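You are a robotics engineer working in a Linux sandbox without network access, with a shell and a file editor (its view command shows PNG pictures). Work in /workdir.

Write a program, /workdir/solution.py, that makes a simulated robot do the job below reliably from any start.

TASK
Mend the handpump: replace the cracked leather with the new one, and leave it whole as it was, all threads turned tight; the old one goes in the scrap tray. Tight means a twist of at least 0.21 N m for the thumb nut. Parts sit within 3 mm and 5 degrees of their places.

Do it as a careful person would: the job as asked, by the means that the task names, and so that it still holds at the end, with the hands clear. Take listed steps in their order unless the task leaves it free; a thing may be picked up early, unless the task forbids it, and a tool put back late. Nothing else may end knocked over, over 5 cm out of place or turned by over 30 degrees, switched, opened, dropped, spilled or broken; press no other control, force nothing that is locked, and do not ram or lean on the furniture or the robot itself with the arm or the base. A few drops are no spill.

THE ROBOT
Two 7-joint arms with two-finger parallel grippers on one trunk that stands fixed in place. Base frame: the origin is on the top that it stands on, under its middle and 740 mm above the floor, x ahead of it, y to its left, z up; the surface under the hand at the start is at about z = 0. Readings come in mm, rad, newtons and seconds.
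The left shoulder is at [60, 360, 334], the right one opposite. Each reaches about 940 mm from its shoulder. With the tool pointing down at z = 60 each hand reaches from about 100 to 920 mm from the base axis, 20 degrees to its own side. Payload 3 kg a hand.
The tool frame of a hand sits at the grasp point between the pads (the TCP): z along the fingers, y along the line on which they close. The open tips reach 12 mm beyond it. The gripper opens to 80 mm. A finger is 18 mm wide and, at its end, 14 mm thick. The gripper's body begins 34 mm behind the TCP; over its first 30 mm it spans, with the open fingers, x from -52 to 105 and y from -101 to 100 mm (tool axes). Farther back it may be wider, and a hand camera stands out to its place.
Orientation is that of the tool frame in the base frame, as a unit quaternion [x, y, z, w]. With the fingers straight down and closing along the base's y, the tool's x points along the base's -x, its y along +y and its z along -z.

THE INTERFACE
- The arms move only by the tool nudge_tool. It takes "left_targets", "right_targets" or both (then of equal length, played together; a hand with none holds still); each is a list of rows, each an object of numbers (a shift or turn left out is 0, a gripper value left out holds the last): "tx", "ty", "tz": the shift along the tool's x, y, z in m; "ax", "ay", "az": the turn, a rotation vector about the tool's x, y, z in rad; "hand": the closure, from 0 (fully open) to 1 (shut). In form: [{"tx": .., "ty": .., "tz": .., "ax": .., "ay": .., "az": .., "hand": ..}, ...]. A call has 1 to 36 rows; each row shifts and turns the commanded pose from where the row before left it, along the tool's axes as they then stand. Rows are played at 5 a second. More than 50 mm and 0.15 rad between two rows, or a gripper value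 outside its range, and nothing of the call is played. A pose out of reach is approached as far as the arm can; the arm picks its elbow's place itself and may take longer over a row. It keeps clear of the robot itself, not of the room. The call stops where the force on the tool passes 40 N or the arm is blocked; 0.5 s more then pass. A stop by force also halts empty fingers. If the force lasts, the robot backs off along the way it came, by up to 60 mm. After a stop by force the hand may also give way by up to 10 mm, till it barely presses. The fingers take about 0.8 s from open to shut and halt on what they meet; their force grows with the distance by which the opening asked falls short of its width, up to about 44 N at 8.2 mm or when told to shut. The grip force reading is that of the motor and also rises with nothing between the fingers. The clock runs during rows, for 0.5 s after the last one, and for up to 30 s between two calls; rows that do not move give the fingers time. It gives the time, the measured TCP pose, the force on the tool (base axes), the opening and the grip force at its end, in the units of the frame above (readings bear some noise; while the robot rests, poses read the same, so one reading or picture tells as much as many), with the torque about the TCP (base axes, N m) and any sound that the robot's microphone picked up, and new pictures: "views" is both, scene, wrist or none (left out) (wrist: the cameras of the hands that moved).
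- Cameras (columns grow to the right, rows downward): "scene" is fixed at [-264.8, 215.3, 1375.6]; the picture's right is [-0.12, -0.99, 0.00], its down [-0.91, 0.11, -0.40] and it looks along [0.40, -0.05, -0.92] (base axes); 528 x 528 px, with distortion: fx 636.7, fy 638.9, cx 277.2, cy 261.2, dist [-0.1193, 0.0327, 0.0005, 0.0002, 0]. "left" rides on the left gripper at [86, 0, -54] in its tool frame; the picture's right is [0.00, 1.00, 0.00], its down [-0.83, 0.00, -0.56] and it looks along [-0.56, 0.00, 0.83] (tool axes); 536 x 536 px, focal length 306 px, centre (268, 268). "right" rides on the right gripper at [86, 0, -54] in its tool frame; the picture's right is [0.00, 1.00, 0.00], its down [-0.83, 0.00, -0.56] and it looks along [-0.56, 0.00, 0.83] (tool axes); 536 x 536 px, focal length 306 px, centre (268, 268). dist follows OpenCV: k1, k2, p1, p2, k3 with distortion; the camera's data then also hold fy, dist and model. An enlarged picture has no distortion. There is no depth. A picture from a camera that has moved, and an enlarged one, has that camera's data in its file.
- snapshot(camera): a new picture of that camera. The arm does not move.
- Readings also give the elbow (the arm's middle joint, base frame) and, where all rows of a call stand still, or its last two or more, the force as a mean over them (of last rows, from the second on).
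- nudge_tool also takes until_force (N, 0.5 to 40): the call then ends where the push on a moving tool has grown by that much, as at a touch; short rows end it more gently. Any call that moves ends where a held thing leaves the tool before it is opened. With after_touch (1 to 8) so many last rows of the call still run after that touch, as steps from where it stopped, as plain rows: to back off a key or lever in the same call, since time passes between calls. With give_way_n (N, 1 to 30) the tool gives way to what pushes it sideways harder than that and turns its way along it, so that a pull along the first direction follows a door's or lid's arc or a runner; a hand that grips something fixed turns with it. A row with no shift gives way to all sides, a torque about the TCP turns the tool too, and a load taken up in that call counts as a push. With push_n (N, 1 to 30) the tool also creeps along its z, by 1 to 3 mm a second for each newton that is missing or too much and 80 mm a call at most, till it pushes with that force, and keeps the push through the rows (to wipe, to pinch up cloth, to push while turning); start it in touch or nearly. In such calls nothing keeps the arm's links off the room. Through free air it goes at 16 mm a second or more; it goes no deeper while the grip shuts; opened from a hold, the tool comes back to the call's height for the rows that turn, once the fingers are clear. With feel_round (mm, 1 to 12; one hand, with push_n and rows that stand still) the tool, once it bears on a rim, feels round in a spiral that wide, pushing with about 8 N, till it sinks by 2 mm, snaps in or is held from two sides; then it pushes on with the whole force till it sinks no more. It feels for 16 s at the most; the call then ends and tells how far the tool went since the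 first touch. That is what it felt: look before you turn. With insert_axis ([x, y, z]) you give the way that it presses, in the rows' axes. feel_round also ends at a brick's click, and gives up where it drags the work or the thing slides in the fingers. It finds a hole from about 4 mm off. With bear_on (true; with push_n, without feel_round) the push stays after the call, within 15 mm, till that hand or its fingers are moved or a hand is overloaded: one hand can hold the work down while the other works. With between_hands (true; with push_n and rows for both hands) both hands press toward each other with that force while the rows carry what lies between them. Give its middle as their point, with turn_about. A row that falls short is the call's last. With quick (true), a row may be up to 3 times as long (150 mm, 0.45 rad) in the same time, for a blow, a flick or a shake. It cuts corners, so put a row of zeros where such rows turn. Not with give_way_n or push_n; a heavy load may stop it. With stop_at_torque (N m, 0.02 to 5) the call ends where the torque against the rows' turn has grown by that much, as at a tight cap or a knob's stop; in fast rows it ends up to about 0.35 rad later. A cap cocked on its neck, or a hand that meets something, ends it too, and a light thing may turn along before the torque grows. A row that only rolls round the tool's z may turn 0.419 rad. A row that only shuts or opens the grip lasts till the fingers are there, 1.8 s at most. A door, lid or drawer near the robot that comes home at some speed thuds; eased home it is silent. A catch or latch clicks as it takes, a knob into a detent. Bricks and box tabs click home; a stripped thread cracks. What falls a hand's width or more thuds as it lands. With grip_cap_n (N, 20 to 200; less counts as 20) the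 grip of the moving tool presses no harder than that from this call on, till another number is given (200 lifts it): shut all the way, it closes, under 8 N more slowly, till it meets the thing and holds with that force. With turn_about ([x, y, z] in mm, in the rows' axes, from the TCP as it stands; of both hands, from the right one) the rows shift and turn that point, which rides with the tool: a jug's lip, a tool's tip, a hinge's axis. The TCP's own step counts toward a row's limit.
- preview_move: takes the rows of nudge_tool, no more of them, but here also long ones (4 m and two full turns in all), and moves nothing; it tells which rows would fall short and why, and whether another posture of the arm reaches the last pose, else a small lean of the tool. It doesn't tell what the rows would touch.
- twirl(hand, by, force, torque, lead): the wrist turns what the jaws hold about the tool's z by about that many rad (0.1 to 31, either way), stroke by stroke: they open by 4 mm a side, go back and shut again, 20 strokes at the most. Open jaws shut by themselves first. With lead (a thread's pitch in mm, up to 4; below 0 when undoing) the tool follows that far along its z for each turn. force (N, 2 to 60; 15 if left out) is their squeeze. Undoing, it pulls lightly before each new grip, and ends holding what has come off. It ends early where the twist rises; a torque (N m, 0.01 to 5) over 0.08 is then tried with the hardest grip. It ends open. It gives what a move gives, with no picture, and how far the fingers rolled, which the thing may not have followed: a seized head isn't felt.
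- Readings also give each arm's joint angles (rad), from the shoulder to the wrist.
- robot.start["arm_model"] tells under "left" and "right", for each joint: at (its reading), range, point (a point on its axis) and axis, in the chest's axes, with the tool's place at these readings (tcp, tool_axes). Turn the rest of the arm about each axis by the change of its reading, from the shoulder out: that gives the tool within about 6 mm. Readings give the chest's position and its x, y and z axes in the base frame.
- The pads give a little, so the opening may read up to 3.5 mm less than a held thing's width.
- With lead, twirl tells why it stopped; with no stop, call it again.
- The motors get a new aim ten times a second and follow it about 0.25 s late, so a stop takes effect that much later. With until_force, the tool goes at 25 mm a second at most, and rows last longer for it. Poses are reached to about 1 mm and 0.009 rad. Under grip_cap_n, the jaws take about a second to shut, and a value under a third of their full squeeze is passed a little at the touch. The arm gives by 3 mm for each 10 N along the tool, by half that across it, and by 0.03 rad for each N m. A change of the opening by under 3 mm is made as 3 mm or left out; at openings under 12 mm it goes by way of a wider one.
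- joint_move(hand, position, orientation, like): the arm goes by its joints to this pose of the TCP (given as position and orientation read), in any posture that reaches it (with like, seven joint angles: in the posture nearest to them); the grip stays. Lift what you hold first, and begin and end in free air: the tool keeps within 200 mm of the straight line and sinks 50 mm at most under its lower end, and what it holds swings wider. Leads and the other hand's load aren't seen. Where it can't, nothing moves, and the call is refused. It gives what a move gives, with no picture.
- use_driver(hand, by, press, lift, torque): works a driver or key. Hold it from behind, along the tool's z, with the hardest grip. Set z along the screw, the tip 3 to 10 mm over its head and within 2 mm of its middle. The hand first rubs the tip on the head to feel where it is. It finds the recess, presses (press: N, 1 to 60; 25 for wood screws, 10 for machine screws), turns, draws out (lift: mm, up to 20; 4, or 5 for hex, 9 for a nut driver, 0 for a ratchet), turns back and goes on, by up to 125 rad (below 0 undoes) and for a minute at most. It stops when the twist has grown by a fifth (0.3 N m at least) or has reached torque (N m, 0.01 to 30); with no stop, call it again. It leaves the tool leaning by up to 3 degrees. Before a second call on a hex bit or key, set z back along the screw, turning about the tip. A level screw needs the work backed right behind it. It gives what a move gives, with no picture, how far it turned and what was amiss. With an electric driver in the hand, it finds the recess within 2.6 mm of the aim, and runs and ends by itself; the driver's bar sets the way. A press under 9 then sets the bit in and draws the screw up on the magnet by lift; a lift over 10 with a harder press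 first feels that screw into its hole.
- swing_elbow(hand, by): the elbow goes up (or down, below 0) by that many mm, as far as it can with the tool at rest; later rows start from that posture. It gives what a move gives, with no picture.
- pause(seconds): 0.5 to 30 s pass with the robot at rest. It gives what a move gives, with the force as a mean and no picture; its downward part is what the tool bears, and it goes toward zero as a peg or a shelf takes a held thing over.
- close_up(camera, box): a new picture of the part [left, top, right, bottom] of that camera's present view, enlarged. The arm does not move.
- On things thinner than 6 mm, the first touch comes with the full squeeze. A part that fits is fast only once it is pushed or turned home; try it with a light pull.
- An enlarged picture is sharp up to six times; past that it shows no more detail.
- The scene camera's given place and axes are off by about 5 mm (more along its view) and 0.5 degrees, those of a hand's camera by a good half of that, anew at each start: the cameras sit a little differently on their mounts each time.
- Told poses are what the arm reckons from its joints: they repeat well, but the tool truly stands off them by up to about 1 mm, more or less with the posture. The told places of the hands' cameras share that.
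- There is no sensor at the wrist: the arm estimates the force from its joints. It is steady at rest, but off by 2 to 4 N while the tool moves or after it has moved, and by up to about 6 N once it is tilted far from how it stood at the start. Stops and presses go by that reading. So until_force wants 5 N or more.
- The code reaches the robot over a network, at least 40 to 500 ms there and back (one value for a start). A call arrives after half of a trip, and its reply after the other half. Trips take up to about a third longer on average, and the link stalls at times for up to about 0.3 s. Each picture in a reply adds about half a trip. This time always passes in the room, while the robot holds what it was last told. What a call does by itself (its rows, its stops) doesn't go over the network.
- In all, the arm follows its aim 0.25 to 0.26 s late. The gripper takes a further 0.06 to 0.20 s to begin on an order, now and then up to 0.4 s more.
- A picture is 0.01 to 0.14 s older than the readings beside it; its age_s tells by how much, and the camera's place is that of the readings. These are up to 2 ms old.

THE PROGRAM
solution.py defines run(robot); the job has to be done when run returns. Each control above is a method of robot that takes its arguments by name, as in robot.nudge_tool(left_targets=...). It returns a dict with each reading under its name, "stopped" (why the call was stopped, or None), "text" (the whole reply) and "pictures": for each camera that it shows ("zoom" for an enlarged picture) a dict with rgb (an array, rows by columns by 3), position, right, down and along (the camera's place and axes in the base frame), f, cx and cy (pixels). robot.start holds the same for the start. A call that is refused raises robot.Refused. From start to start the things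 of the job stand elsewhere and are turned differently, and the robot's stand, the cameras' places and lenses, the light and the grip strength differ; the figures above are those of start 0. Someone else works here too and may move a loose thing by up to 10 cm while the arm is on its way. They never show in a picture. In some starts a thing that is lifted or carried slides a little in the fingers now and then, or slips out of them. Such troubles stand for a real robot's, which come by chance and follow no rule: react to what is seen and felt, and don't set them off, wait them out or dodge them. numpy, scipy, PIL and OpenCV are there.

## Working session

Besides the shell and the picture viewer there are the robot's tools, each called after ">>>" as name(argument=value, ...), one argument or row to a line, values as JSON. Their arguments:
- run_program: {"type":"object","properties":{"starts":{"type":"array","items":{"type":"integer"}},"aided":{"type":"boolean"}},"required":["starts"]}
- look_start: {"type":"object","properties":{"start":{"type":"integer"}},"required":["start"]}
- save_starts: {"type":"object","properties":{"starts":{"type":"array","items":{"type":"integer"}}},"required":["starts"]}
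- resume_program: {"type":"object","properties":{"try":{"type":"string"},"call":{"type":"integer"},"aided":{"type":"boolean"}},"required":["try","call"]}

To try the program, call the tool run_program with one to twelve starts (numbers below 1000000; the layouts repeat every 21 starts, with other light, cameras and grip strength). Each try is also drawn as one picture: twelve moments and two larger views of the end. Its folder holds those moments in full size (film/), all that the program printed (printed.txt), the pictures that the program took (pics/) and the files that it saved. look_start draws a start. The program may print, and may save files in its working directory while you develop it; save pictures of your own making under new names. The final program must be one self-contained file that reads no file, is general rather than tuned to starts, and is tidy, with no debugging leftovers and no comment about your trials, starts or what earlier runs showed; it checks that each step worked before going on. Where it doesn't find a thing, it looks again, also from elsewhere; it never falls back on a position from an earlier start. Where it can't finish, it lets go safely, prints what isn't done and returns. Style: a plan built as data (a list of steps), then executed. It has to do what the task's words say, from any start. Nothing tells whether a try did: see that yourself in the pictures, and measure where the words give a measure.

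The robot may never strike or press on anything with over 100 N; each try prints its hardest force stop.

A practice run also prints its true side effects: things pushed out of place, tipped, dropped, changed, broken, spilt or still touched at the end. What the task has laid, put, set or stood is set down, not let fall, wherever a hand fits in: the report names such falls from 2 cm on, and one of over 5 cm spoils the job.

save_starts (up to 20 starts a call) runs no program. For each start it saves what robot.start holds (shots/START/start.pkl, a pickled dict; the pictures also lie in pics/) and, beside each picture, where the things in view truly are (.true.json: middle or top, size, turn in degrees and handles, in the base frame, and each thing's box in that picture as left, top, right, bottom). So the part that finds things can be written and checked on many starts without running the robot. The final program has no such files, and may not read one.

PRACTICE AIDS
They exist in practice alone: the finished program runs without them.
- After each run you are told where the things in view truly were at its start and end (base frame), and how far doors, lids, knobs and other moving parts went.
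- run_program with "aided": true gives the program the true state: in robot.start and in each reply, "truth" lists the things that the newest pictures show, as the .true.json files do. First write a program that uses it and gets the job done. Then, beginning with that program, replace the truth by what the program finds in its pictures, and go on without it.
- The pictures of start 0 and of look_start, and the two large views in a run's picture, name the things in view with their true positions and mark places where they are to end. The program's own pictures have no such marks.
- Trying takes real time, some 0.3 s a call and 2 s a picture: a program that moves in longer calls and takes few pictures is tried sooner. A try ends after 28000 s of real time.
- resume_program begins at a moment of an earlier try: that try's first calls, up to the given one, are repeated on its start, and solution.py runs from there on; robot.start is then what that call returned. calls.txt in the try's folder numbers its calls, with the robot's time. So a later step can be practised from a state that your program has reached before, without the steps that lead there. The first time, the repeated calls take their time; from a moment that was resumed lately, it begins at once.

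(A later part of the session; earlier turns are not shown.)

```bash
cd /workdir && cat src/h_*.py
```

```text
# ----------------------------------------------------------------------------------------- the job

PITCH, TURNS = 1.25, 6.
TIGHT, WANTED_TWIST = .21, .33
# The tilts, with their costs, from which a nut that is let go settles more nearly upright.
TIPPING = (5., 0.), (15., 0.), (26., 1.), (51., 3.), (105., 4.), (115., 5.)
ATTEMPTS = 10
LEEWAYS = 0., 0., 6., 6., 12., 12.


class Job(Scene):
    """The handling.  `busy` names the arm and the thing that it is at, `ends` the ends of its route,
    `held` the lifted thing's pose in the tool's frame, and `middle` the middle of the strokes at a nut."""

    def __init__(self, robot):
        super().__init__(robot)
        self.busy = self.ends = self.held = self.middle = None
        self.turns, self.twists, self.loose = {}, {}, set()
        self.trued = False

    # Picking up, carrying and setting down

    def takings(self, arm, name, hold, T, leeway):
        kind = THINGS[name][0]
        room = self.room(arm, hold.opening, name, (), leeway)
        with_thing = self.room(arm, hold.opening, name, placed(T, kind.solids), leeway)
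        return room, takings(arm, room, with_thing, hold, grips_on(kind, hold, T))

    def arrive(self, arm, name, first, last, way):
        """Go to the first posture of a way, if there is a path back from its last; stay if the way is then in reach."""
        opening, blamed = THINGS[name][1].opening, way[-3]
        try:
            arm.go([opening])
            self.room(arm, opening, name).path(last, PARKED)
            blamed = way[2]
            self.travel(arm, first)
            arm.stance = stance_of(arm.aim, way[0][3])
            _, gap = self.room(arm, opening, name, (), max(LEEWAYS)).follow(arm.joints[None], np.array([way]))
            if gap[0] > 0 and arm.reaches(way[1:]):
                return True
            blamed = way[-3 if arm.reaches(way[1:4]) else 2]
        except Trouble as why:
            print(why)
        arm.shunned.append(blamed)
        self.rest(PARKED)
        return False

    def routes(self, name, near, fars, leeway=0., wanted=1):
        """For each arm, the routes of a thing between the pose `near` and one of `fars`."""
        hold = THINGS[name][1]
        if hold is LEATHER_HOLD and self.on_studs(name, near):
            hold = LEATHER_ON_STUDS
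        self.rest(PARKED)
        return [find_routes(arm, *self.takings(arm, name, hold, near, leeway), name, fars, wanted) for arm in self.arms]

    def start_route(self, name, near, fars, inward=False):
        """Bring an arm to the gate of a route from `near` to one of `fars`, or back; returns the arm or None."""
        for leeway in LEEWAYS:
            options = [routes[0] for routes in self.routes(name, near, fars, leeway) if routes]
            for _, arm, *ends in sorted(options, key=lambda route: route.cost):
                self.ends = source, goal = ends[::-1] if inward else ends
                way = [source.gate, backed(source.grip, GATE - 15), source.grip, source.lifted, source.over,
                       source.via, goal.over, goal.grip, backed(goal.grip, GATE), goal.gate]
                if self.arrive(arm, name, source.posture, goal.posture, way):
                    return arm
        return None

    def reach_for(self, arm, name, T, planned):
        """From the gate, bring the open jaws round a thing; returns its pose in the tool's frame."""
        kind, hold = THINGS[name]
        found = self.examine([arm], name, T, 1.4)
        if found.share < FOUND:
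            self.lost.add(name)
            raise Trouble(f'the {name} is not where it was')
        self.note_pose(name, found.pose)
        if apart(found.pose, T)[1] > 20:
            raise Trouble(f'the {name} lies otherwise than it seemed')
        aimed = found.pose
        if self.seated(name) and (kind is not NUT or name in self.felt):
            aimed = T @ level(0, -.7 * (kind is PUMP), 0)
        grip = stance_for(aimed, inverse(tool_pose(planned)) @ T, planned[3])
        self.busy = arm, name
        arm.go([backed(grip, GATE - 15)], grip_cap_n=hold.force)
        why = arm.move([grip], step=5., until_force=12.)
        if why not in (None, 'out of reach') or np.linalg.norm(arm.pose[:3, 3] - grip[:3]) > hold.tolerance:
            raise Trouble(f'the fingers do not get round the {name}')
        return inverse(arm.pose) @ aimed

    def check_grip(self, arm, name):
        low, high = THINGS[name][1].widths
        if not low < arm.width < high:
            self.lost.add(name)
            raise Trouble(f'the jaws do not hold the {name}')

    def pick_up(self, arm, name, source):
        held = self.reach_for(arm, name, source.pose, source.grip)
        arm.go([0., 0.])
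        self.check_grip(arm, name)
        self.held, gripping = held, arm.stance
        if arm.feel(raised(gripping, min(THINGS[name][1].rise, 27)), 22. if name == 'pump' else 16., step=3.):
            arm.pause(1.)
            self.check_grip(arm, name)
            arm.lower(gripping, 0.)
            self.held = None
            self.loose.discard(name)
            raise Trouble(f'the {name} does not come free')
        arm.go([source.lifted], step=10.)

    def deliver(self, arm, name, source, goal):
        """From anywhere on a route, carry the held thing to its goal and put it down."""
        way = [source.lifted, source.over, source.via, goal.over, goal.lifted]
        passed = [(leg, s) for leg in range(1, len(way)) for s in between(way[leg - 1], way[leg], 5., 2.)]
        leg, s = min(passed, key=lambda item: sum(apart(tool_pose(item[1]), arm.aim)))
        arm.stance = stance_of(arm.aim, s[3])
        arm.go(way[leg:], step=18., swing=6.)
        self.look_at_held(arm, name)
        (self.thread_on if self.on_studs(name, goal.pose) else self.set_down)(arm, name, goal)

    def look_at_held(self, arm, name):
        self.check_grip(arm, name)
        view = (THINGS[name][0] is NUT and arm.look(arm.pose[:3, 3], 42)) or arm.look()
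        self.held = self.see_held(arm, name, self.held, view)
        return view

    def set_down(self, arm, name, goal):
        target = stance_for(goal.pose, self.held, goal.grip[3])
        arm.go([raised(target, 33)], step=10.)
        if arm.lower(target, 8.) > 14:
            arm.go([goal.lifted], step=10.)
            raise Trouble(f'the {name} did not come to rest')
        self.check_grip(arm, name)
        self.laid(name, pose((arm.pose @ self.held - goal.pose)[:3, 3] * [1, 1, 0]) @ goal.pose)

    def thread_on(self, arm, name, goal):
        """Lower the held thing over the studs; where it meets them, look again and try a little to one side."""
        clear = STUD_TOP - SEATS[name][2, 3]
        rests = THREAD * (THINGS[name][0] is NUT)
        base = self.at['base']

        def over_seat(height, aside=(0, 0)):
            skew = np.degrees(narrowing(arm.width) * self.held[1, 0] * self.held[1, 1])
            return stance_for(base @ level(*aside, height, skew) @ SEATS[name], self.held, goal.grip[3])
        for aside in ((0, 0), (0, 0), (1.2, 0), (-1.2, 0), (0, 1.2), (0, -1.2), (2.4, 0), (-2.4, 0)):
            arm.go([over_seat(clear + 6)], step=8.)
            view = self.look_at_held(arm, name)
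            if not rests:
                base = self.see_base(arm, name, self.held, view)
            arm.go([over_seat(clear + 5, aside)] * 2, step=5.)
            height = rests + arm.lower(over_seat(rests, aside))
            if height < rests + 4:
                self.check_grip(arm, name)
                return self.laid(name, self.rests_on_studs(name))
            arm.go([raised(arm.stance, clear + 6 - height)], step=4.)
        arm.go([goal.lifted], step=10.)
        raise Trouble(f'the {name} does not go over the studs')

    def laid(self, name, T):
        self.at[name], self.held = T, None
        self.dropped.discard(name)
        if tilt_of(T) > ASKEW:
            self.lost.add(name)
            self.dropped.add(name)

    def let_go(self):
        """Open and draw back; from a thing that has slipped, level at first, so as not to hook it."""
        arm, name = self.busy
        hold = THINGS[name][1]
        s = arm.stance if self.middle is None else np.r_[arm.stance[:3], self.middle[3:]]
        self.busy = self.held = self.middle = None
        opening = max(hold.opening, min(arm.width, hold.widths[1]) + 8)
        arm.go([opening, opening])
        arm.move([s, raised(backed(s, 30), -22. * (name in self.lost)), backed(s, GATE), gate_of(s, hold)], step=15.)

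    def carry(self, arm, name):
        if not arm:
            raise Trouble(f'neither arm has a way to carry the {name}')
        self.pick_up(arm, name, self.ends[0])
        self.deliver(arm, name, *self.ends)
        self.let_go()

    def make_safe(self):
        """After a trouble: put down what is lifted, note what has fallen, and draw the hand back."""
        if not self.busy:
            return
        arm, name = self.busy
        arm.shunned.append(arm.stance)
        for way in (-1, 1):
            try:
                if self.held is not None:
                    arm.pause(1.5)
                    self.check_grip(arm, name)
                    self.deliver(arm, name, *self.ends[::way])
            except Trouble as why:
                print(why)
        if self.held is not None:
            if arm.width > 4:
                arm.move([raised(arm.stance, -arm.stance[2])], step=4., until_force=10.)
                arm.forget_aim()
            self.at[name] = level(*arm.pose[:2, 3], 0, yaw_of(arm.pose @ self.held))
            self.lost.add(name)
            self.dropped.add(name)
        self.let_go()

    # The nuts

    def reach_nut(self, name):
        """Bring a hand round a nut on its stud: the arm, its stance over the seat, and half its stroke."""
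        self.rest(PARKED)
        for leeway in LEEWAYS:
            options = [(taking, arm) for arm in self.arms for taking in self.takings(arm, name, NUT_TURNING, self.seat(name), leeway)[1][:1]]
            for (_, (_, s, half, _), posture, _), arm in sorted(options, key=lambda option: option[0].cost):
                way = [gate_of(s, NUT_TURNING), s] + [raised(swung(s, k * half), h) for k, h in ((-1, 0), (1, 0), (1, 11), (-1, 11))]
                if self.arrive(arm, name, posture, posture, way):
                    self.reach_for(arm, name, self.at[name], raised(s, self.at[name][2, 3] - NUT_SEAT))
                    return arm, self.feel_centre(arm, name, half), half
        raise Trouble(f'neither arm has a way to turn the {name}')

    def feel_centre(self, arm, name, half):
        """Grip a nut on its stud from two sides; each grip draws the hand to the nut's middle."""
        s = self.middle = arm.stance
        lines = []
        for angle in (half, -half):
            arm.go([NUT_HOLD.opening, swung(s, angle), swung(s, angle), 0., 0.])
            self.check_grip(arm, name)
            lines.append([*arm.pose[:2, 1], arm.pose[:2, 1] @ arm.pose[:2, 3]])
        lines = np.array(lines)
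        s = np.r_[np.linalg.solve(lines[:, :2], lines[:, 2]), NUT_SEAT + NUT_HOLD.height, s[3:]]
        self.note_stud(name, s)
        return s

    def on_thread(self, name, s, angle, press=0.):
        """The stance at an angle from s, at the height to which the nut has been turned."""
        return raised(swung(s, angle), np.clip(PITCH * self.turns[name], 0, THREAD) - press)

    def comes_up(self, arm, way):
        """Follow a way that ends gripping a nut, and pull lightly; tells whether the nut came along."""
        pulled = raised(way[-1], 3.)
        arm.go([*way, pulled, pulled, pulled], swing=8.5)
        return arm.pose[2, 3] > way[-1][2] + 1.6

    def undo(self, name):
        """Turn a nut till it is off its thread, and leave it on the stud."""
        arm, s, half = self.reach_nut(name)
        self.turns.setdefault(name, 0.)
        way = [self.on_thread(name, s, -half)]
        while self.turns[name] < 2 * TURNS:
            self.turns[name] += half / 180
            end = self.on_thread(name, s, half)
            free = self.comes_up(arm, way + [0., end])
            self.check_grip(arm, name)
            self.at[name] = pose((end[2] - s[2]) * UP) @ self.seat(name)
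            if free:
                self.turns[name], self.at[name] = TURNS, self.rests_on_studs(name)
                self.loose.add(name)
                arm.go([end])
                return self.let_go()
            way = [end, NUT_HOLD.opening] + [self.on_thread(name, s, -half)] * 2
        raise Trouble(f'the {name} does not come off')

    def stroke(self, arm, name, s, half):
        """Make a tightening stroke in short turns: the torques read, and whether the jaws were forced apart."""
        torques, widths = [], [arm.width]
        for angle in np.linspace(half, -half, 7)[1:]:
            arm.go([self.on_thread(name, s, angle, .4)] * 3)
            torques.append(arm.read('wrist_torque')[2])
            widths.append(arm.width)
        return np.array(torques), (widths - np.minimum.accumulate(widths)).max() > .45

    def regrip(self, arm, name, s, half, *more):
        """Go back with open jaws to the beginning of a tightening stroke, grip, and go on as told."""
        arm.go([NUT_HOLD.opening] + [self.on_thread(name, s, half)] * 2 + [0., *more], swing=8.5)
        self.turns[name] -= half / 180
        self.check_grip(arm, name)

    def run_down(self, arm, name, s, half):
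        """Press and turn a nut till its thread holds against a pull, then turn it to one turn above its seat."""
        for _ in range(int(270 / half)):
            self.regrip(arm, name, s, half, self.on_thread(name, s, half, 1.5), self.on_thread(name, s, -half, 1.8))
            end = self.on_thread(name, s, -half)
            loose = self.comes_up(arm, [end])
            arm.go([end])
            if not loose:
                break
            self.turns[name] = TURNS
        else:
            raise Trouble(f'the thread of the {name} does not catch')
        while self.turns[name] > 1:
            self.regrip(arm, name, s, half, self.on_thread(name, s, -half, .7))
        self.at[name] = self.seat(name)

    def tighten(self, name):
        """Turn a nut till it has stood still in three strokes; undo it if that happens far above its seat.

        The torque reading alone is too rough to tell: the ribs of the nut have to force the jaws apart as well.
        """
        if not self.seated(name):
            return self.put_on(name)
        arm, s, half = self.reach_nut(name)
        self.run_down(arm, name, s, half)
        arm.go([NUT_HOLD.opening] + [self.on_thread(name, s, half)] * 2, swing=8.5)
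        idle, stands = self.stroke(arm, name, s, half)[0].mean(), []
        while self.turns[name] > -4 and len(stands) < 3:
            self.regrip(arm, name, s, half)
            torques, forced = self.stroke(arm, name, s, half)
            if forced and torques.max() - idle > WANTED_TWIST:
                stands.append((self.turns[name], torques.max() - idle))
        self.turns[name] = 0.
        self.let_go()
        if len(stands) < 3:
            raise Trouble(f'the {name} does not come to a stand')
        if stands[0][0] > .4:
            return self.undo(name)
        self.twists[name] = np.median([twist for _, twist in stands])

    # The steps

    def find_things(self, *names):
        for arm in self.arms:
            arm.calibrate()
        if 'base' not in self.at:
            self.survey(['handpump'])
            found = self.at.pop('handpump')
            self.at['base'] = best(self.examine(self.arms, 'handpump', found @ level(0, 0, 0, yaw)) for yaw in (0, 180)).pose
            for name in ('pump', 'cracked leather', 'right nut', 'left nut'):
                self.at[name] = self.seat(name)
        self.survey(names)

    def true_cameras(self):
        """Set both cameras by the base, whose place is known by touch."""
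        for arm in self.arms:
            found = self.examine([arm], 'base', self.at['base'], 2.)
            if found.share > FOUND:
                arm.true_camera(apply(found.pose, 22 * UP), apply(self.at['base'], 22 * UP))
        self.trued = True

    def lay_aside(self, name):
        """Lay a thing on a free spot of the bench.  A nut that lies on its side or head is tipped back by stages."""
        kind, T = THINGS[name][0], self.at[name]
        if kind is NUT and self.seated(name) and name not in self.loose:
            return self.undo(name)
        spots, arm = free_spots(kind, self.screens(name), T), None
        if kind is NUT and tilt_of(T) > ASKEW:
            stages = [(lying(tilt), more) for tilt, more in TIPPING if tilt < max(tilt_of(T) - 20, 6)]
            arm = self.start_route(name, T, [(spot @ lie, cost + more) for spot, cost in spots for lie, more in stages])
            spots = [(spot @ lying(tilt_of(T)), cost) for spot, cost in spots]
        self.carry(arm or self.start_route(name, T, spots), name)

    def relay(self, name, goal):
        """Lay a thing that no arm can carry to its goal on a spot from where one can."""
        spots = free_spots(THINGS[name][0], self.screens(name), self.at[name])
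        fars = [(route.far.pose, route.cost) for routes in self.routes(name, goal, spots, wanted=60) for route in routes]
        arm = self.start_route(name, self.at[name], sorted(fars, key=lambda far: far[1]))
        self.carry(arm, name) if arm else self.lay_aside(name)

    def scrap(self, name):
        fars = [(self.at['tray'] @ level(0, 0, TRAY_FLOOR, way + yaw), abs(yaw) / 30)
                for yaw in sorted(range(-24, 25, 6), key=abs) for way in (0, 180)]
        arm = self.start_route(name, self.at[name], fars)
        self.carry(arm, name) if arm else self.relay(name, fars[0][0])

    def put_on(self, name):
        T, goal = self.at[name], self.rests_on_studs(name)
        if tilt_of(T) > ASKEW:
            return self.lay_aside(name)
        fars = [(T @ level(0, 0, 0, yaw), 0.) for yaw in (range(0, 360, 10) if THINGS[name][0] is NUT else [0])]
        arm = self.start_route(name, goal, fars, inward=True)
        self.carry(arm, name) if arm else self.relay(name, goal)

    # The checks

    def are_found(self, *names):
        return all(name in self.at and name not in self.lost for name in names)

    def are_trued(self):
        return self.trued

    def is_undone(self, name):
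        return name in self.loose

    def is_aside(self, name):
        return self.at[name][2, 3] < 2 and tilt_of(self.at[name]) < ASKEW

    def is_in_tray(self, name):
        x, y, z = (inverse(self.at['tray']) @ self.at[name])[:3, 3]
        return name not in self.dropped and abs(x) < 30 and abs(y) < 30 and z < 10

    def is_seated(self, name):
        return self.seated(name) and (THINGS[name][0] is NUT or apart(self.at[name], self.seat(name))[1] < 90)

    def is_tight(self, name):
        return self.twists.get(name, 0.) > TIGHT and self.seated(name)

    def perform(self, step):
        """Do a step, look at the outcome, and go on till its check holds."""
        for attempt in range(ATTEMPTS + 1):
            try:
                self.make_safe()
                if attempt or not self.at:
                    self.survey([name for name in self.at if name != 'base' and (name in step.things or not self.seated(name))])
                if step.check(self, *step.things):
                    return True
                if attempt < ATTEMPTS:
                    step.action(self, *step.things)
            except Trouble as why:
                print(f'{step.title}: {why}')
        return False


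Step = namedtuple('Step', 'title action check things')
PLAN = [
    Step('find the things', Job.find_things, Job.are_found, ['tray', 'new leather', 'leaflet']),
    Step('undo the right nut', Job.undo, Job.is_undone, ['right nut']),
    Step('true the cameras', Job.true_cameras, Job.are_trued, []),
    Step('lay the right nut aside', Job.lay_aside, Job.is_aside, ['right nut']),
    Step('undo the left nut', Job.undo, Job.is_undone, ['left nut']),
    Step('lay the left nut aside', Job.lay_aside, Job.is_aside, ['left nut']),
    Step('lift off the pump', Job.lay_aside, Job.is_aside, ['pump']),
    Step('put the cracked leather in the scrap tray', Job.scrap, Job.is_in_tray, ['cracked leather']),
    Step('lay the new leather on the base', Job.put_on, Job.is_seated, ['new leather']),
    Step('put the pump back', Job.put_on, Job.is_seated, ['pump']),
    Step('put the left nut on', Job.put_on, Job.is_seated, ['left nut']),
    Step('turn the left nut tight', Job.tighten, Job.is_tight, ['left nut']),
    Step('put the right nut on', Job.put_on, Job.is_seated, ['right nut']),
    Step('turn the right nut tight', Job.tighten, Job.is_tight, ['right nut']),
    Step('see that the cracked leather is still in the tray', Job.scrap, Job.is_in_tray, ['cracked leather']),
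]


def run(robot):
    job = Job(robot)
    for number, step in enumerate(PLAN):
        if not job.perform(step):
            print('Not done:', '; '.join(later.title for later in PLAN[number:]))
            return
    print('Done. Twist in N m:', ', '.join(f'{name} {twist:.2f}' for name, twist in job.twists.items()))
```

```bash
cd /workdir && ls dev | tr '\n' ' ' && echo && cat dev/build.py dev/ed.py dev/drop.py dev/rep.py dev/vis.py && cat dev/lg.sh dev/f.sh dev/g.sh && ls dev/keep/033 && ls runs | tail -15
```

```text
a.txt bad_0.pkl bad_14.pkl build.py dims.py drop.py e1.py e2.py e3.py ed.py exp1.py exp2.py exp3.py exp4.py exp5.py exp6.py exp7.py f.sh final_v5.py fingercal.py g.sh geo.py harness.py keep kin.py lg.sh lib0.py m0.png m1.png m2.png m3.png mont.py ortho.py ov.py pio.py prev1.pkl prev2.pkl reach.py rep.py src_v1 src_v2 src_v3 src_v4 src_v6 summ.py t1.py t10.py t11.py t12.py t13.py t14.py t15.py t16.py t17.py t18.py t19.py t2.py t20.py t21.py t22.py t23.py t24.py t25.py t26.py t27.py t28.py t29.py t3.py t30.py t31.py t32.py t33.py t34.py t35.py t36.py t37.py t4.py t40.py t41.py t42.py t43.py t44.py t45.py t46.py t47.py t48.py t49.py t5.py t50.py t51.py t5a.txt t5b.txt t6.py t7.py t8.py t9.py v.jpg vis.py x1.py x2.py x3.py x4.py x5.py x6.py x7.py 
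import sys,glob,base64
# usage: build.py final | dev [state.pkl|-] [steps]
src=''.join(open(f).read() for f in sorted(glob.glob('/workdir/src/*.py')))
if sys.argv[1]!='final':
    res=base64.b64encode(open(sys.argv[2],'rb').read()).decode() if len(sys.argv)>2 and sys.argv[2]!='-' else None
    steps=eval(sys.argv[3]) if len(sys.argv)>3 else None
    src+="\nRESUME=%r\nSTEPS=%r\nTRACE='examine seek see_held start_route arrive reach_nut reach_for set_down thread_on feel_centre look_around still_there deliver'.split()\n"%(res,steps)
    if len(sys.argv)>4: src+=open(sys.argv[4]).read()
    src+=open('/workdir/dev/harness.py').read()
open('/workdir/solution.py','w').write(src); compile(src,'s','exec'); print(len(src.split('\n')),'lines')
def sub(path,a,b):
    import glob
    path=glob.glob('/workdir/src/%s_*.py'%path)[0] if len(path)==1 else path
    s=open(path).read(); assert s.count(a)==1,(path,a,s.count(a)); open(path,'w').write(s.replace(a,b))
def cut(path,a,b,new):
    "replace from the start of a up to the start of b"
    import glob
    path=glob.glob('/workdir/src/%s_*.py'%path)[0] if len(path)==1 else path
    s=open(path).read(); assert s.count(a)==1,(path,a,s.count(a)); i=s.index(a); k=s.index(b,i+1) if b else len(s); open(path,'w').write(s[:i]+new+s[k:])

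DROPS = {'pump': [6, 9], 'new leather': [8], 'cracked leather': [7]}
_deliver = Job.deliver
def deliver(self, arm, name, source, goal):
    if _S.get('step') in DROPS.get(name, []):
        DROPS[name].remove(_S['step'])
        rng = np.random.default_rng(int(abs(arm.pose[:3, 3].sum() + arm.joints.sum()) * 1e4))
        way = [source.lifted, source.over, source.via, goal.over]
        passed = [s for leg in range(1, len(way)) for s in between(way[leg - 1], way[leg], 18., 6.)]
        arm.go(passed[:1 + int(len(passed) * rng.random() ** 1.3)] + [min(arm.width + 14, 80)], step=18.1, swing=6.1)
        arm.go([0., 0.])
        raise Trouble('TEST DROP of the ' + name)
    return _deliver(self, arm, name, source, goal)
Job.deliver = deliver
exec(open('/workdir/dev/vis.py').read())
for f in sorted(glob.glob('/workdir/src/[e-z]_*.py')): exec(compile(open(f).read(),f,'exec'))
def looks(run): return {d['n']:d for d in pickle.load(open(f'{run}/looks.pkl','rb'))}
def rview(run,n):
    L=looks(run); d=L[n]; p=load(sorted(glob.glob(f'{run}/pics/*.png'))[list(L).index(n)-len(L)]); v=View(p,d['pose']@d['mount'] if 'mount' in d else d['pose']@MOUNT,placed(d['pose'],hand_solids(d['width']))); v.rgb=p['rgb']; v.d=d; return v
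def P(T): return '(%.1f %.1f %.1f y%.1f t%.1f)' % (*T[:3, 3], yaw_of(T), tilt_of(T))
def others(at,*but): return MAST+[s for n,T in at.items() if n not in but for s in placed(T,THINGS[n][0].solids)]
def groups(v,parts,T,others,win=.6):
    "mean outward miss (mm) per edge group; parts: name -> f(eye) rows"
    out={}
    for k,f in parts.items():
        pr=Probe(v,Kind(f),T,others)
        if not len(pr.rows): continue
        m,_,w=nearest_edges(pr,T,win); ok=w>0
        out[k]=(m/pr.pixels)[ok],len(m)
    return out
def showgroups(gs):
    for k in sorted({k for g in gs for k in g}):
        m=np.concatenate([g[k][0] for g in gs if k in g]); n=sum(g[k][1] for g in gs if k in g)
        if len(m): print('  %-14s found %3d/%3d median %.2f iqr %.2f'%(k,len(m),n,np.median(m),np.subtract(*np.percentile(m,[75,25]))))
        else: print('  %-14s none of %d'%(k,n))
def truepose(d,name):
    t=[t for t in d['truth'] or [] if t['name']==name and 'centre' in t]
    if not t: return None
    t=t[0]; off={'brass pump':(0,11,82)}.get(name,(0,0,11))
    return level(*t['centre'],t['yaw'])@level(*(-np.array(off,float)))
import sys,pickle,glob,time; sys.path.insert(0,'/workdir/dev')
for f in sorted(glob.glob('/workdir/src/[a-d]_*.py')): exec(compile(open(f).read(),f,'exec'))
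from pio import load
from ortho import truth
np.set_printoptions(precision=2,suppress=True,linewidth=200)
def layout(i):
    th=truth(i); x,y,_=th['brass pump']['centre']; x-=11
    extra={1:(185,143,-94),9:(289,223,-69),19:(228,203,-57)}
    f=lambda t:level(*t['centre'][:2],0,t['yaw'])
    tray=f(th['scrap tray']) if 'scrap tray' in th else level(*extra[i%21][:2],0,extra[i%21][2])
    return dict(base=level(x,y,0,-90),tray=tray,new=f(th['new leather']),leaflet=f(th['pump leaflet']))
def mount(i,side):
    s=pickle.load(open(f'/workdir/shots/{i}/start.pkl','rb'))
    T=pose(s[side+'_position'],Rotation.from_quat(s[side+'_orientation']).as_matrix()); v=View(s['pictures'][side])
    f=fit([v],Kind(finger_edges(80)),T,[9,9,9,0,0,0],[3,3,3,.3,.3,.3])
    return inverse(f.pose@inverse(T)@v.camera)@v.camera@np.eye(4) if 0 else inverse(v.camera)@T@inverse(f.pose)@v.camera, inverse(v.camera)@T
def view(path,mt,w=80):
    p=load(path); v0=View(p); v=View(p,mt[0],placed(v0.camera@mt[1],hand_solids(w))); v.rgb=p['rgb']; return v
def draw(v,items,K=1.5):
    im=cv2.resize(v.rgb[...,::-1].copy(),None,fx=K,fy=K,interpolation=cv2.INTER_CUBIC)
    for kind,T,others in items:
        pr=Probe(v,kind,T,others)
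        if not len(pr.rows): continue
        m,_,w=nearest_edges(pr,T,.4)
        for uv,ww in zip(v.project(apply(T,pr.rows[:,:3])),w): cv2.circle(im,tuple(int(a*16) for a in uv*K-.5),20,(0,255,0) if ww>0 else (255,0,255),-1,cv2.LINE_AA,4)
    return im
def sheet(ims,cols,path='/workdir/dev/v.jpg'):
    ims=ims+[0*ims[0]]*(-len(ims)%cols)
    cv2.imwrite(path,np.vstack([np.hstack(ims[i:i+cols]) for i in range(0,len(ims),cols)]))
def diff(A,B,period=360):
    return np.r_[(A[:3,3]-B[:3,3]),(yaw_of(A)-yaw_of(B)+period/2)%period-period/2]
def nearest_edges(pr,T,win): return pr.misses(T,win)
Fit.count=property(lambda f:f.found)
#!/bin/bash
# lg.sh run from to [width]
awk -v a=$2 -v b=$3 '/^#[0-9]+ /{n=substr($1,2)+0} n>=a && n<=b' /workdir/runs/$1/log.txt | sed -e 's/  */ /g' -e 's/\[ /[/g' -e 's/ \]/]/g' | cut -c1-${4:-190}
#!/bin/bash
/workdir/dev/lg.sh $1 $2 $3 ${4:-165} | grep -v -E 'fit_level|joint [lr]|> arrive|previ|make_safe|PRINT|(snaps|close) [lr] tNone $' | sed -e 's/ tNone//' -e 's/ t[0-9.]* r/ r/' -e 's/\[[0-9.]*s\]$//' -e "s/\['stop.*/STOP/"
#!/bin/bash
sh /workdir/dev/lg.sh $1 $2 $3 ${4:-170} | grep -v -E 'joint [lr]|(snaps|close) [lr] tNone $|still_there|pause|previ|examine . (tray|leaflet)' | sed -e 's/ tNone//' -e 's/ t[0-9.]* r/ r/' -e 's/ e\[[^]]*\] lag[-0-9.]*//' -e 's/ Tz[-0-9.]*//' -e "s/\['stop.*/STOP/"
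033_start80
033_start81
033_start82
033_start83
033_start84
033_start85
033_start86
033_start87
033_start88
033_start89
033_start90
033_start91
032_start69
032_start77
032_start79
033_start80
033_start81
033_start82
033_start83
033_start84
033_start85
033_start86
033_start87
033_start88
033_start89
033_start90
033_start91
```

```bash
cd /workdir && cat dev/t5.py dev/t34.py dev/t47.py dev/t48.py dev/t51.py; ls dev/*.py | wc -l; cat dev/harness.py 2>/dev/null
```

```text
exec(open('/workdir/dev/rep.py').read())
import os; SEED=int(os.environ.get('SEED',0)); RANDOM=np.random.default_rng(SEED)
class FakeArm:
    def __init__(s,st,side): s.side=side; s.chain=Chain(st,side); s.joints=PARKED.copy(); s.width=80.; s.shunned=[]
    dislike=Arm.dislike
class Fake(Job):
    def rest(s,p): pass
    def undo(s,name): s.loose.add(name)
    def takings(s,*a):
        r=Job.takings(s,*a); s.ns.append(len(r[1])); return r
    def arrive(s,arm,name,first,last,way):
        op=THINGS[name][1].opening
        try: s.paths=len(s.room(arm,op,name).path(last,PARKED)),len(s.room(arm,op).path(PARKED,first))
        except Trouble: s.ns.append('NOPATH'); return False
        return True
    def routes(s,*a,**k):
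        s.last=Job.routes(s,*a,**k); return s.last
    def carry(s,arm,name):
        if not arm: print(name,'NO ROUTE',s.ns); s.ns=[]; return
        a,b=s.ends; c=s.last[arm is s.arms[1]][0].cost
        print('%-9s'%name[:9],arm.side[0],'c%.1f'%c,s.ns,a.grip[[0,1,3,4]].round(),b.grip[[0,1,3,4]].round(),'via' if np.abs((a.over+b.over)/2-a.via).max()>1 else '','path',*s.paths,'t %.0f'%(time.time()-s.t),flush=True)
        s.at[name]=b.pose; s.ns=[]; s.t=time.time()
def fake(i):
    st=pickle.load(open(f'shots/{i}/start.pkl','rb')); Ly=layout(i); B=Ly['base']
    j=Scene.__new__(Fake); j.arms=[FakeArm(st,s) for s in SIDES]; j.lost=set(); j.dropped=set(); j.felt={}; j.variety=0.; j.turns={}; j.loose=set(SEATS); j.ns=[]; j.t=time.time()
    j.at={'base':B,'tray':Ly['tray'],'leaflet':Ly['leaflet'],'new leather':Ly['new']}
    for n in ('pump','cracked leather','right nut','left nut'): j.at[n]=B@SEATS[n]
    return j
def do(j,step):
    for k in range(5):
        if step.check(j,*step.things): return
        step.action(j,*step.things)
    print('FAILED',step.title)
if __name__=='__main__':
  for i in map(int,sys.argv[1:]):
    j=fake(i); at=j.at
    print('---',i,at['base'][:2,3],at['new leather'][:2,3])
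    for step in PLAN:
        if step.action in (Job.lay_aside,Job.scrap,Job.put_on):
            if 'nut' in step.things[0] and step.action is Job.lay_aside: at[step.things[0]]=j.rests_on_studs(step.things[0])
            do(j,step)
__name__='x'; exec(open('/workdir/dev/t5.py').read())
from collections import Counter
NM='pads hand links foot body q1 q2 q3 q4 q5 q6 q7 load loadarm'.split()
def why(j,arm,name,near,fars,lw=0.,n=600):
    hold=THINGS[name][1]
    if hold is LEATHER_HOLD and j.on_studs(name,near): hold=LEATHER_ON_STUDS
    room,tk=j.takings(arm,name,hold,near,lw); C=Counter()
    if not tk: print(arm.side,'no takings'); return
    print(arm.side,'takings',len(tk),Counter((int(wrap(t.grip.stance[3])//45*45),int(t.grip.stance[4])) for t in tk).most_common(8))
    for _ in range(n):
        t=tk[int(len(tk)*RANDOM.random()**2.5)]; far=fars[int(len(fars)*RANDOM.random()**2)][0]; d=draft_route(name,t,far)
        if not d: C['nodraft']+=1; continue
        way=np.array(d[1]); bad=[k for k in range(3,8) if not room.hand_fits(way[k][None])[0]]
        if bad: C['fit%d'%bad[0]]+=1; continue
        Q=t.last[None]; res=None
        for leg in range(2,7):
            for s in between(way[leg],way[leg+1],25.,10.):
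                a,ok=room.chain.solve(Q,tool_pose(s[None]),3)
                g=room.gaps(a,d[2][None] if leg==3 else None)[0]
                if g.min()<0: res='%d:%s'%(leg,NM[g.argmin()]); break
                if not ok[0] or np.abs(a-Q).max()>.4: res='%d:ik'%leg; break
                Q=a
            if res: break
        C[res or 'OK']+=1
    print('   ',C.most_common())
def state(path):
    S=pickle.load(open(path,'rb')); j=fake(0); j.arms=[FakeArm(S['start'],s) for s in SIDES]; j.__dict__.update(S['job']); return j
__name__='x'; exec(open('/workdir/dev/t34.py').read())
ims=[]
for run,ns in (('dev/keep/032/032_start60',(256,257)),('dev/keep/032/032_start67',(562,563))):
    views=[rview(run,n) for n in ns]; j=fake(0); j.at=dict(views[0].d['at'])
    tr=[t for v in views for t in v.d['truth'] if t['name']=='brass pump'][0]; print(tr['centre'],tr['yaw'],tr['tilt'])
    for rep in range(3):
        t=time.time(); poses=j.toppled_poses(views); t1=time.time()-t
        fs=[j.fit_thing(views,'pump',T,1.5) for T in poses]; o=sorted(range(len(fs)),key=lambda i:-fs[i].evidence)
        print('%.1f %.1f'%(t1,time.time()-t),[(i,P(fs[i].pose),round(fs[i].share,2),fs[i].evidence) for i in o[:3]],apply(fs[o[0]].pose,(0,11,82)))
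    for v in views: ims.append(draw(v,[(PUMP,fs[o[0]].pose,j.screens('pump'))])[90:600,90:690])
sheet(ims,2)
__name__='x'; exec(open('/workdir/dev/t34.py').read())
def show(j,name):
    j.ns=[]; j.t=time.time(); T=j.at[name]; print(name,P(T))
    for k in range(3):
        if j.is_aside(name): break
        j.lay_aside(name)
        if hasattr(j,'ends'): print('    ',j.ends[0].grip,j.ends[1].grip,P(j.at[name]))
        if tilt_of(j.at[name])<30: break
j=state('dev/keep/032/032_start63/state_5_249.pkl'); show(j,'left nut')
for run,n,T in (('60',256,None),('67',562,None)):
    run='dev/keep/032/032_start'+run
    views=[rview(run,n),rview(run,n+1)]; j=state(sorted(glob.glob(run+'/state_*'))[-1]); j.at=dict(views[0].d['at']); j.lost=set()
    j.at['pump']=best(j.fit_thing(views,'pump',T,1.5) for T in j.toppled_poses(views)[:6]).pose
    show(j,'pump')
__name__='x'; exec(open('/workdir/dev/t34.py').read())
R=np.random.default_rng(int(sys.argv[1])); import io,contextlib
for trial in range(16):
    i=int(R.integers(21)); j=fake(i); B=j.at['base']; name='left nut'
    j.at['right nut']=level(B[0,3]+90,B[1,3]-170,0)
    S=Solids(j.screens(name)); tilt=R.choice([51,90,90,180])
    while True:
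        X=level(*(B[:2,3]+R.normal(0,100,2)+[40,0]),0,R.uniform(0,360))
        if X[0,3]>60 and S.distance(apply(X,[(0,0,14)])).min()>15: break
    j.at[name]=X@lying(tilt); out=[]; t=time.time(); gap=S.distance(apply(X,[(0,0,14)])).min()-14
    for k in range(5):
        T=j.at[name]
        with contextlib.redirect_stdout(io.StringIO()): j.lay_aside(name)
        if j.at[name] is T: out.append('none'); break
        a=tilt_of(j.at[name]); out.append(round(a)); a=0 if a<30 else 51 if a<67 else 90 if a<120 else 180
        j.at[name]=footing(j.at[name])@lying(a)
        if a==0: break
    print(i,P(X),'gap %.0f'%gap,tilt,out,'%.0fs'%(time.time()-t),flush=True)
84


# ======================================================================== practice harness (dev only)
import pickle, base64, traceback, time as _time, functools
np.set_printoptions(precision=2, suppress=True, linewidth=220)
_log = open('log.txt', 'w'); _looks = []; _S = dict(n=0, job=None, truth=None)
def LOG(*a):
    print(*a, file=_log, flush=True)
def P(T):
    return '(%.1f %.1f %.1f y%.1f t%.1f)' % (*T[:3, 3], yaw_of(T), tilt_of(T))
def brief(x):
    if isinstance(x, Fit): return '%s share %.2f n %d' % (P(x.pose), x.share, x.found)
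    if isinstance(x, End): return 'End%s' % x.grip
    if isinstance(x, Arm): return x.side
    if isinstance(x, np.ndarray): return P(x) if x.shape == (4, 4) else str(x)
    if isinstance(x, (str, float, int, bool)) or x is None: return str(x)
    if isinstance(x, tuple) and not hasattr(x, '_fields'): return ' '.join(map(brief, x))
    return '.'
class Spy:
    def __init__(s, robot):
        s.r = robot; s.start = robot.start; s.Refused = robot.Refused
    def __getattr__(s, name):
        def call(**k):
            try:
                r = getattr(s.r, name)(**k)
            except s.Refused as e:
                _S['n'] += 1; LOG('#%d REFUSED' % _S['n'], name, e); raise
            _S['n'] += 1; _S['truth'] = r.get('truth')
            side = k.get('hand') or k.get('camera') or ('left' if 'left_targets' in k else 'right' if 'right_targets' in k else None)
            extra = [l[:110] for l in r['text'].split('\n') if l and not l.startswith(('left_', 'right_', 'chest', 'head pan', 'time', 'left joints', 'right joints', 'truth'))]
            line = '#%d %s %s t%s' % (_S['n'], name[:5], side and side[0], r.get('time'))
            if name in ('nudge_tool', 'joint_move'):
                T = pose(r[side + '_position'], Rotation.from_quat(r[side + '_orientation']).as_matrix())
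                a = _S['job'].arms[side == 'right']
                line += ' r%d %s' % (len(k.get(side + '_targets', [])), stance_of(T))
                if name == 'nudge_tool':
                    line += ' e%s lag%.2f' % (T[:3, 3] - a.aim[:3, 3], Rotation.from_matrix(T[:3, :3] @ a.aim[:3, :3].T).as_rotvec(degrees=True)[2])
                line += ' F%s Tz%.2f w%.1f g%.0f' % (np.array(r[side + '_wrist_force']), r[side + '_wrist_torque'][2], r[side + '_gripper_width'], r[side + '_grasp_force'])
            if name in ('snapshot', 'close_up'):
                extra = [e for e in extra if 'sound' in e]
                now = ['%s[%g %g %g] y%g t%g' % (t['name'][:7], *t['centre'], t['yaw'], t.get('tilt') or 0) for t in r.get('truth') or [] if 'centre' in t]
                line += ' ' + ' '.join(x for x in now if x not in _S.setdefault('told', set())); _S['told'].update(now)
            LOG(line, extra or '')
            return r
        return call
def _traced(f):
    @functools.wraps(f)
    def g(self, *a, **k):
        t = _time.process_time()
        try:
            r = f(self, *a, **k)
        except Trouble as e:
            LOG('   !!', f.__name__, brief(a), '->', e); raise
        more = ' abs ' + P(a[0].pose @ r) if f.__name__ in ('see_held',) else ''
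        LOG('   >', f.__name__, brief(a), '->', brief(r) + more, '[%.1fs]' % (_time.process_time() - t))
        return r
    return g
for _n in TRACE:
    if hasattr(Job, _n): setattr(Job, _n, _traced(getattr(Job, _n)))
_fit = fit
def fit(views, kind, guess, *a, **k):
    r = _fit(views, kind, guess, *a, **k)
    import sys
    who = sys._getframe(1).f_code.co_name
    if who in ('see_held', 'see_base', 'calibrate'): LOG('      fit', who, len(views), brief(r), 'moved', (inverse(guess) @ r.pose)[:3, 3])
    return r
_look = Arm.look
def look(self, *a, **k):
    v = _look(self, *a, **k)
    if v:
        j = _S['job']
        _looks.append(dict(n=_S['n'], side=self.side, pose=self.pose, width=self.width, q=self.joints, mount=self.mount, at=dict(j.at), truth=_S['truth']))
        pickle.dump(_looks, open('looks.pkl', 'wb'))
    return v
Arm.look = look
_init = Job.__init__
def init(self, robot):
    _init(self, robot); _S['job'] = self
    if RESUME:
        st = pickle.loads(base64.b64decode(RESUME)); _S['n'] = st['n']
        self.__dict__.update(st['job'])
        for arm, d in zip(self.arms, st['arms']): arm.__dict__.update(d)
Job.__init__ = init
def _marked(i, step):
    @functools.wraps(step)
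    def g(job, *a):
        st = dict(n=_S['n'], step=i, job={k: v for k, v in job.__dict__.items() if k not in ('arms', 'busy', 'ends')}, start=job.arms[0].robot.start,
                  arms=[{k: getattr(x, k) for k in ('aim', 'stance', 'mount', 'shunned')} for x in job.arms])
        st['start'] = {k: v for k, v in st['start'].items() if k in ('arm_model', 'chest position')}
        if not job.busy: pickle.dump(st, open('state_%d_%d.pkl' % (i, _S['n']), 'wb'))
        LOG('=== step', i, a, 'after call', _S['n']); _S['step'] = i
        return step(job, *a)
    return g
PLAN = [p._replace(action=_marked(i, p.action)) for i, p in enumerate(PLAN)]
_print = print
def print(*a, **k):
    LOG('   PRINT', *a)
    if 'file' not in k: _print('#%d' % _S['n'], *[str(x)[:150] for x in a])
def LOG(*a):
    _print(*a, file=_log, flush=True)
_survey = Job.survey
def survey(job, *a):
    if job.lost and 'base' in job.at: _marked(_S.get('step', 0), lambda j: None)(job)
    return _survey(job, *a)
Job.survey = survey
if RESUME:
    _st = pickle.loads(base64.b64decode(RESUME)); PLAN = PLAN[_st['step']:]
if STEPS: PLAN = [p for p in PLAN if p[0] in STEPS] if isinstance(STEPS, list) else PLAN[:STEPS]
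_run = run
def run(robot):
    spy = Spy(robot)
    if RESUME:
        spy.start = dict(_st['start'], **robot.start)
        if len(spy.start.get('pictures') or {}) < 2 or 'left' not in spy.start['pictures']:
            spy.start['pictures'] = {s: robot.snapshot(camera=s)['pictures'][s] for s in SIDES}
            _st['n'] += 2; globals()['RESUME'] = base64.b64encode(pickle.dumps(_st))
    try:
        _run(spy)
    except Exception:
        LOG(traceback.format_exc()); _print(traceback.format_exc()[-500:])
```

```bash
cd /workdir && for s in 80 81 82 83 84 85 86 87 88 89 90 91; do echo "== $s: $(grep -c . runs/033_start$s/log.txt)"; grep -E 'PRINT' runs/033_start$s/log.txt | cut -c10-110 | uniq -c | head -12; done 2>&1 | cut -c1-130 | head -150
```

```text
== 80: 997
      1 lift off the pump: TEST DROP of the pump
      2 the jaws do not hold the pump
      1 put the cracked leather in the scrap tray: TEST DROP of the cracked leather
      2 the jaws do not hold the cracked leather
      2 the left arm does not get there
      1 lay the new leather on the base: TEST DROP of the new leather
      2 the jaws do not hold the new leather
      1 put the pump back: TEST DROP of the pump
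      2 the jaws do not hold the pump
      1 Done. Twist in N m: 
== 81: 776
      1 lay the right nut aside: the left arm stopped: stopped in row 14 (left hand): the held thing left the
      2 the jaws do not hold the right nut
      1 lift off the pump: TEST DROP of the pump
      2 the jaws do not hold the pump
      1 put the cracked leather in the scrap tray: TEST DROP of the cracked leather
      2 the jaws do not hold the cracked leather
      9 put the cracked leather in the scrap tray: neither arm has a way to carry the cracked leather
      1 Not done: put the cracked leather in the scrap tray; lay the new leather on the base; put the pump ba
== 82: 1382
      1 lift off the pump: TEST DROP of the pump
      2 the jaws do not hold the pump
      2 lift off the pump: the pump is not to be seen
      7 lift off the pump: the pump is not where it was
      1 Not done: lift off the pump; put the cracked leather in the scrap tray; lay the new leather on the ba
== 83: 976
      1 lift off the pump: TEST DROP of the pump
      2 the jaws do not hold the pump
      1 put the cracked leather in the scrap tray: TEST DROP of the cracked leather
      2 the jaws do not hold the cracked leather
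      9 put the cracked leather in the scrap tray: the jaws do not hold the cracked leather
      1 Not done: put the cracked leather in the scrap tray; lay the new leather on the base; put the pump ba
== 84: 917
      1 the right arm does not get there
      1 lift off the pump: the left arm stopped: stopped in row 31 (left hand): the force on the tool passed 
      2 the jaws do not hold the pump
      1 put the cracked leather in the scrap tray: TEST DROP of the cracked leather
      2 the jaws do not hold the cracked leather
      1 put the cracked leather in the scrap tray: the cracked leather is not where it was
      1 lay the new leather on the base: TEST DROP of the new leather
      2 the jaws do not hold the new leather
      2 lay the new leather on the base: the jaws do not hold the new leather
      7 lay the new leather on the base: neither arm has a way to carry the new leather
      1 Not done: lay the new leather on the base; put the pump back
== 85: 1695
      1 lift off the pump: TEST DROP of the pump
      2 the jaws do not hold the pump
      1 lift off the pump: the pump did not come to rest
      2 the pump did not come to rest
      1 put the cracked leather in the scrap tray: TEST DROP of the cracked leather
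      2 the jaws do not hold the cracked leather
      1 put the cracked leather in the scrap tray: the cracked leather is not where it was
      3 put the cracked leather in the scrap tray: neither arm has a way to carry the cracked leather
      2 there is no clear path for the arm
      2 put the cracked leather in the scrap tray: the cracked leather is not where it was
      2 the left arm does not get there
      1 lay the new leather on the base: neither arm has a way to carry the new leather
== 86: 814
      1 lift off the pump: TEST DROP of the pump
      2 the jaws do not hold the pump
      1 lift off the pump: the left arm stopped: stopped in row 14 (left hand): the held thing left the tool;
      2 the jaws do not hold the pump
      1 put the cracked leather in the scrap tray: TEST DROP of the cracked leather
      2 the jaws do not hold the cracked leather
      9 put the cracked leather in the scrap tray: neither arm has a way to carry the cracked leather
      1 Not done: put the cracked leather in the scrap tray; lay the new leather on the base; put the pump ba
== 87: 906
      1 lift off the pump: TEST DROP of the pump
      2 the jaws do not hold the pump
      1 put the cracked leather in the scrap tray: TEST DROP of the cracked leather
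      2 the jaws do not hold the cracked leather
      9 put the cracked leather in the scrap tray: neither arm has a way to carry the cracked leather
      1 Not done: put the cracked leather in the scrap tray; lay the new leather on the base; put the pump ba
== 88: 972
      1 there is no clear path for the arm
      1 lift off the pump: the left arm stopped: stopped in row 9 (left hand): the force on the tool passed i
      2 the jaws do not hold the pump
      1 put the cracked leather in the scrap tray: TEST DROP of the cracked leather
      2 the jaws do not hold the cracked leather
      1 lay the new leather on the base: TEST DROP of the new leather
      2 the jaws do not hold the new leather
     10 put the pump back: neither arm has a way to carry the pump
      1 Not done: put the pump back
== 89: 794
      1 lift off the pump: TEST DROP of the pump
      2 the jaws do not hold the pump
      1 put the cracked leather in the scrap tray: TEST DROP of the cracked leather
      2 the jaws do not hold the cracked leather
      9 put the cracked leather in the scrap tray: neither arm has a way to carry the cracked leather
      1 Not done: put the cracked leather in the scrap tray; lay the new leather on the base; put the pump ba
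== 90: 852
      1 lift off the pump: TEST DROP of the pump
      2 the jaws do not hold the pump
      1 put the cracked leather in the scrap tray: TEST DROP of the cracked leather
      2 the jaws do not hold the cracked leather
      1 put the cracked leather in the scrap tray: the cracked leather is not where it was
      8 put the cracked leather in the scrap tray: neither arm has a way to carry the cracked leather
      1 Not done: put the cracked leather in the scrap tray; lay the new leather on the base; put the pump ba
== 91: 777
      1 lift off the pump: TEST DROP of the pump
      2 the jaws do not hold the pump
      1 put the cracked leather in the scrap tray: TEST DROP of the cracked leather
      2 the jaws do not hold the cracked leather
      9 put the cracked leather in the scrap tray: neither arm has a way to carry the cracked leather
      1 Not done: put the cracked leather in the scrap tray; lay the new leather on the base; put the pump ba
```

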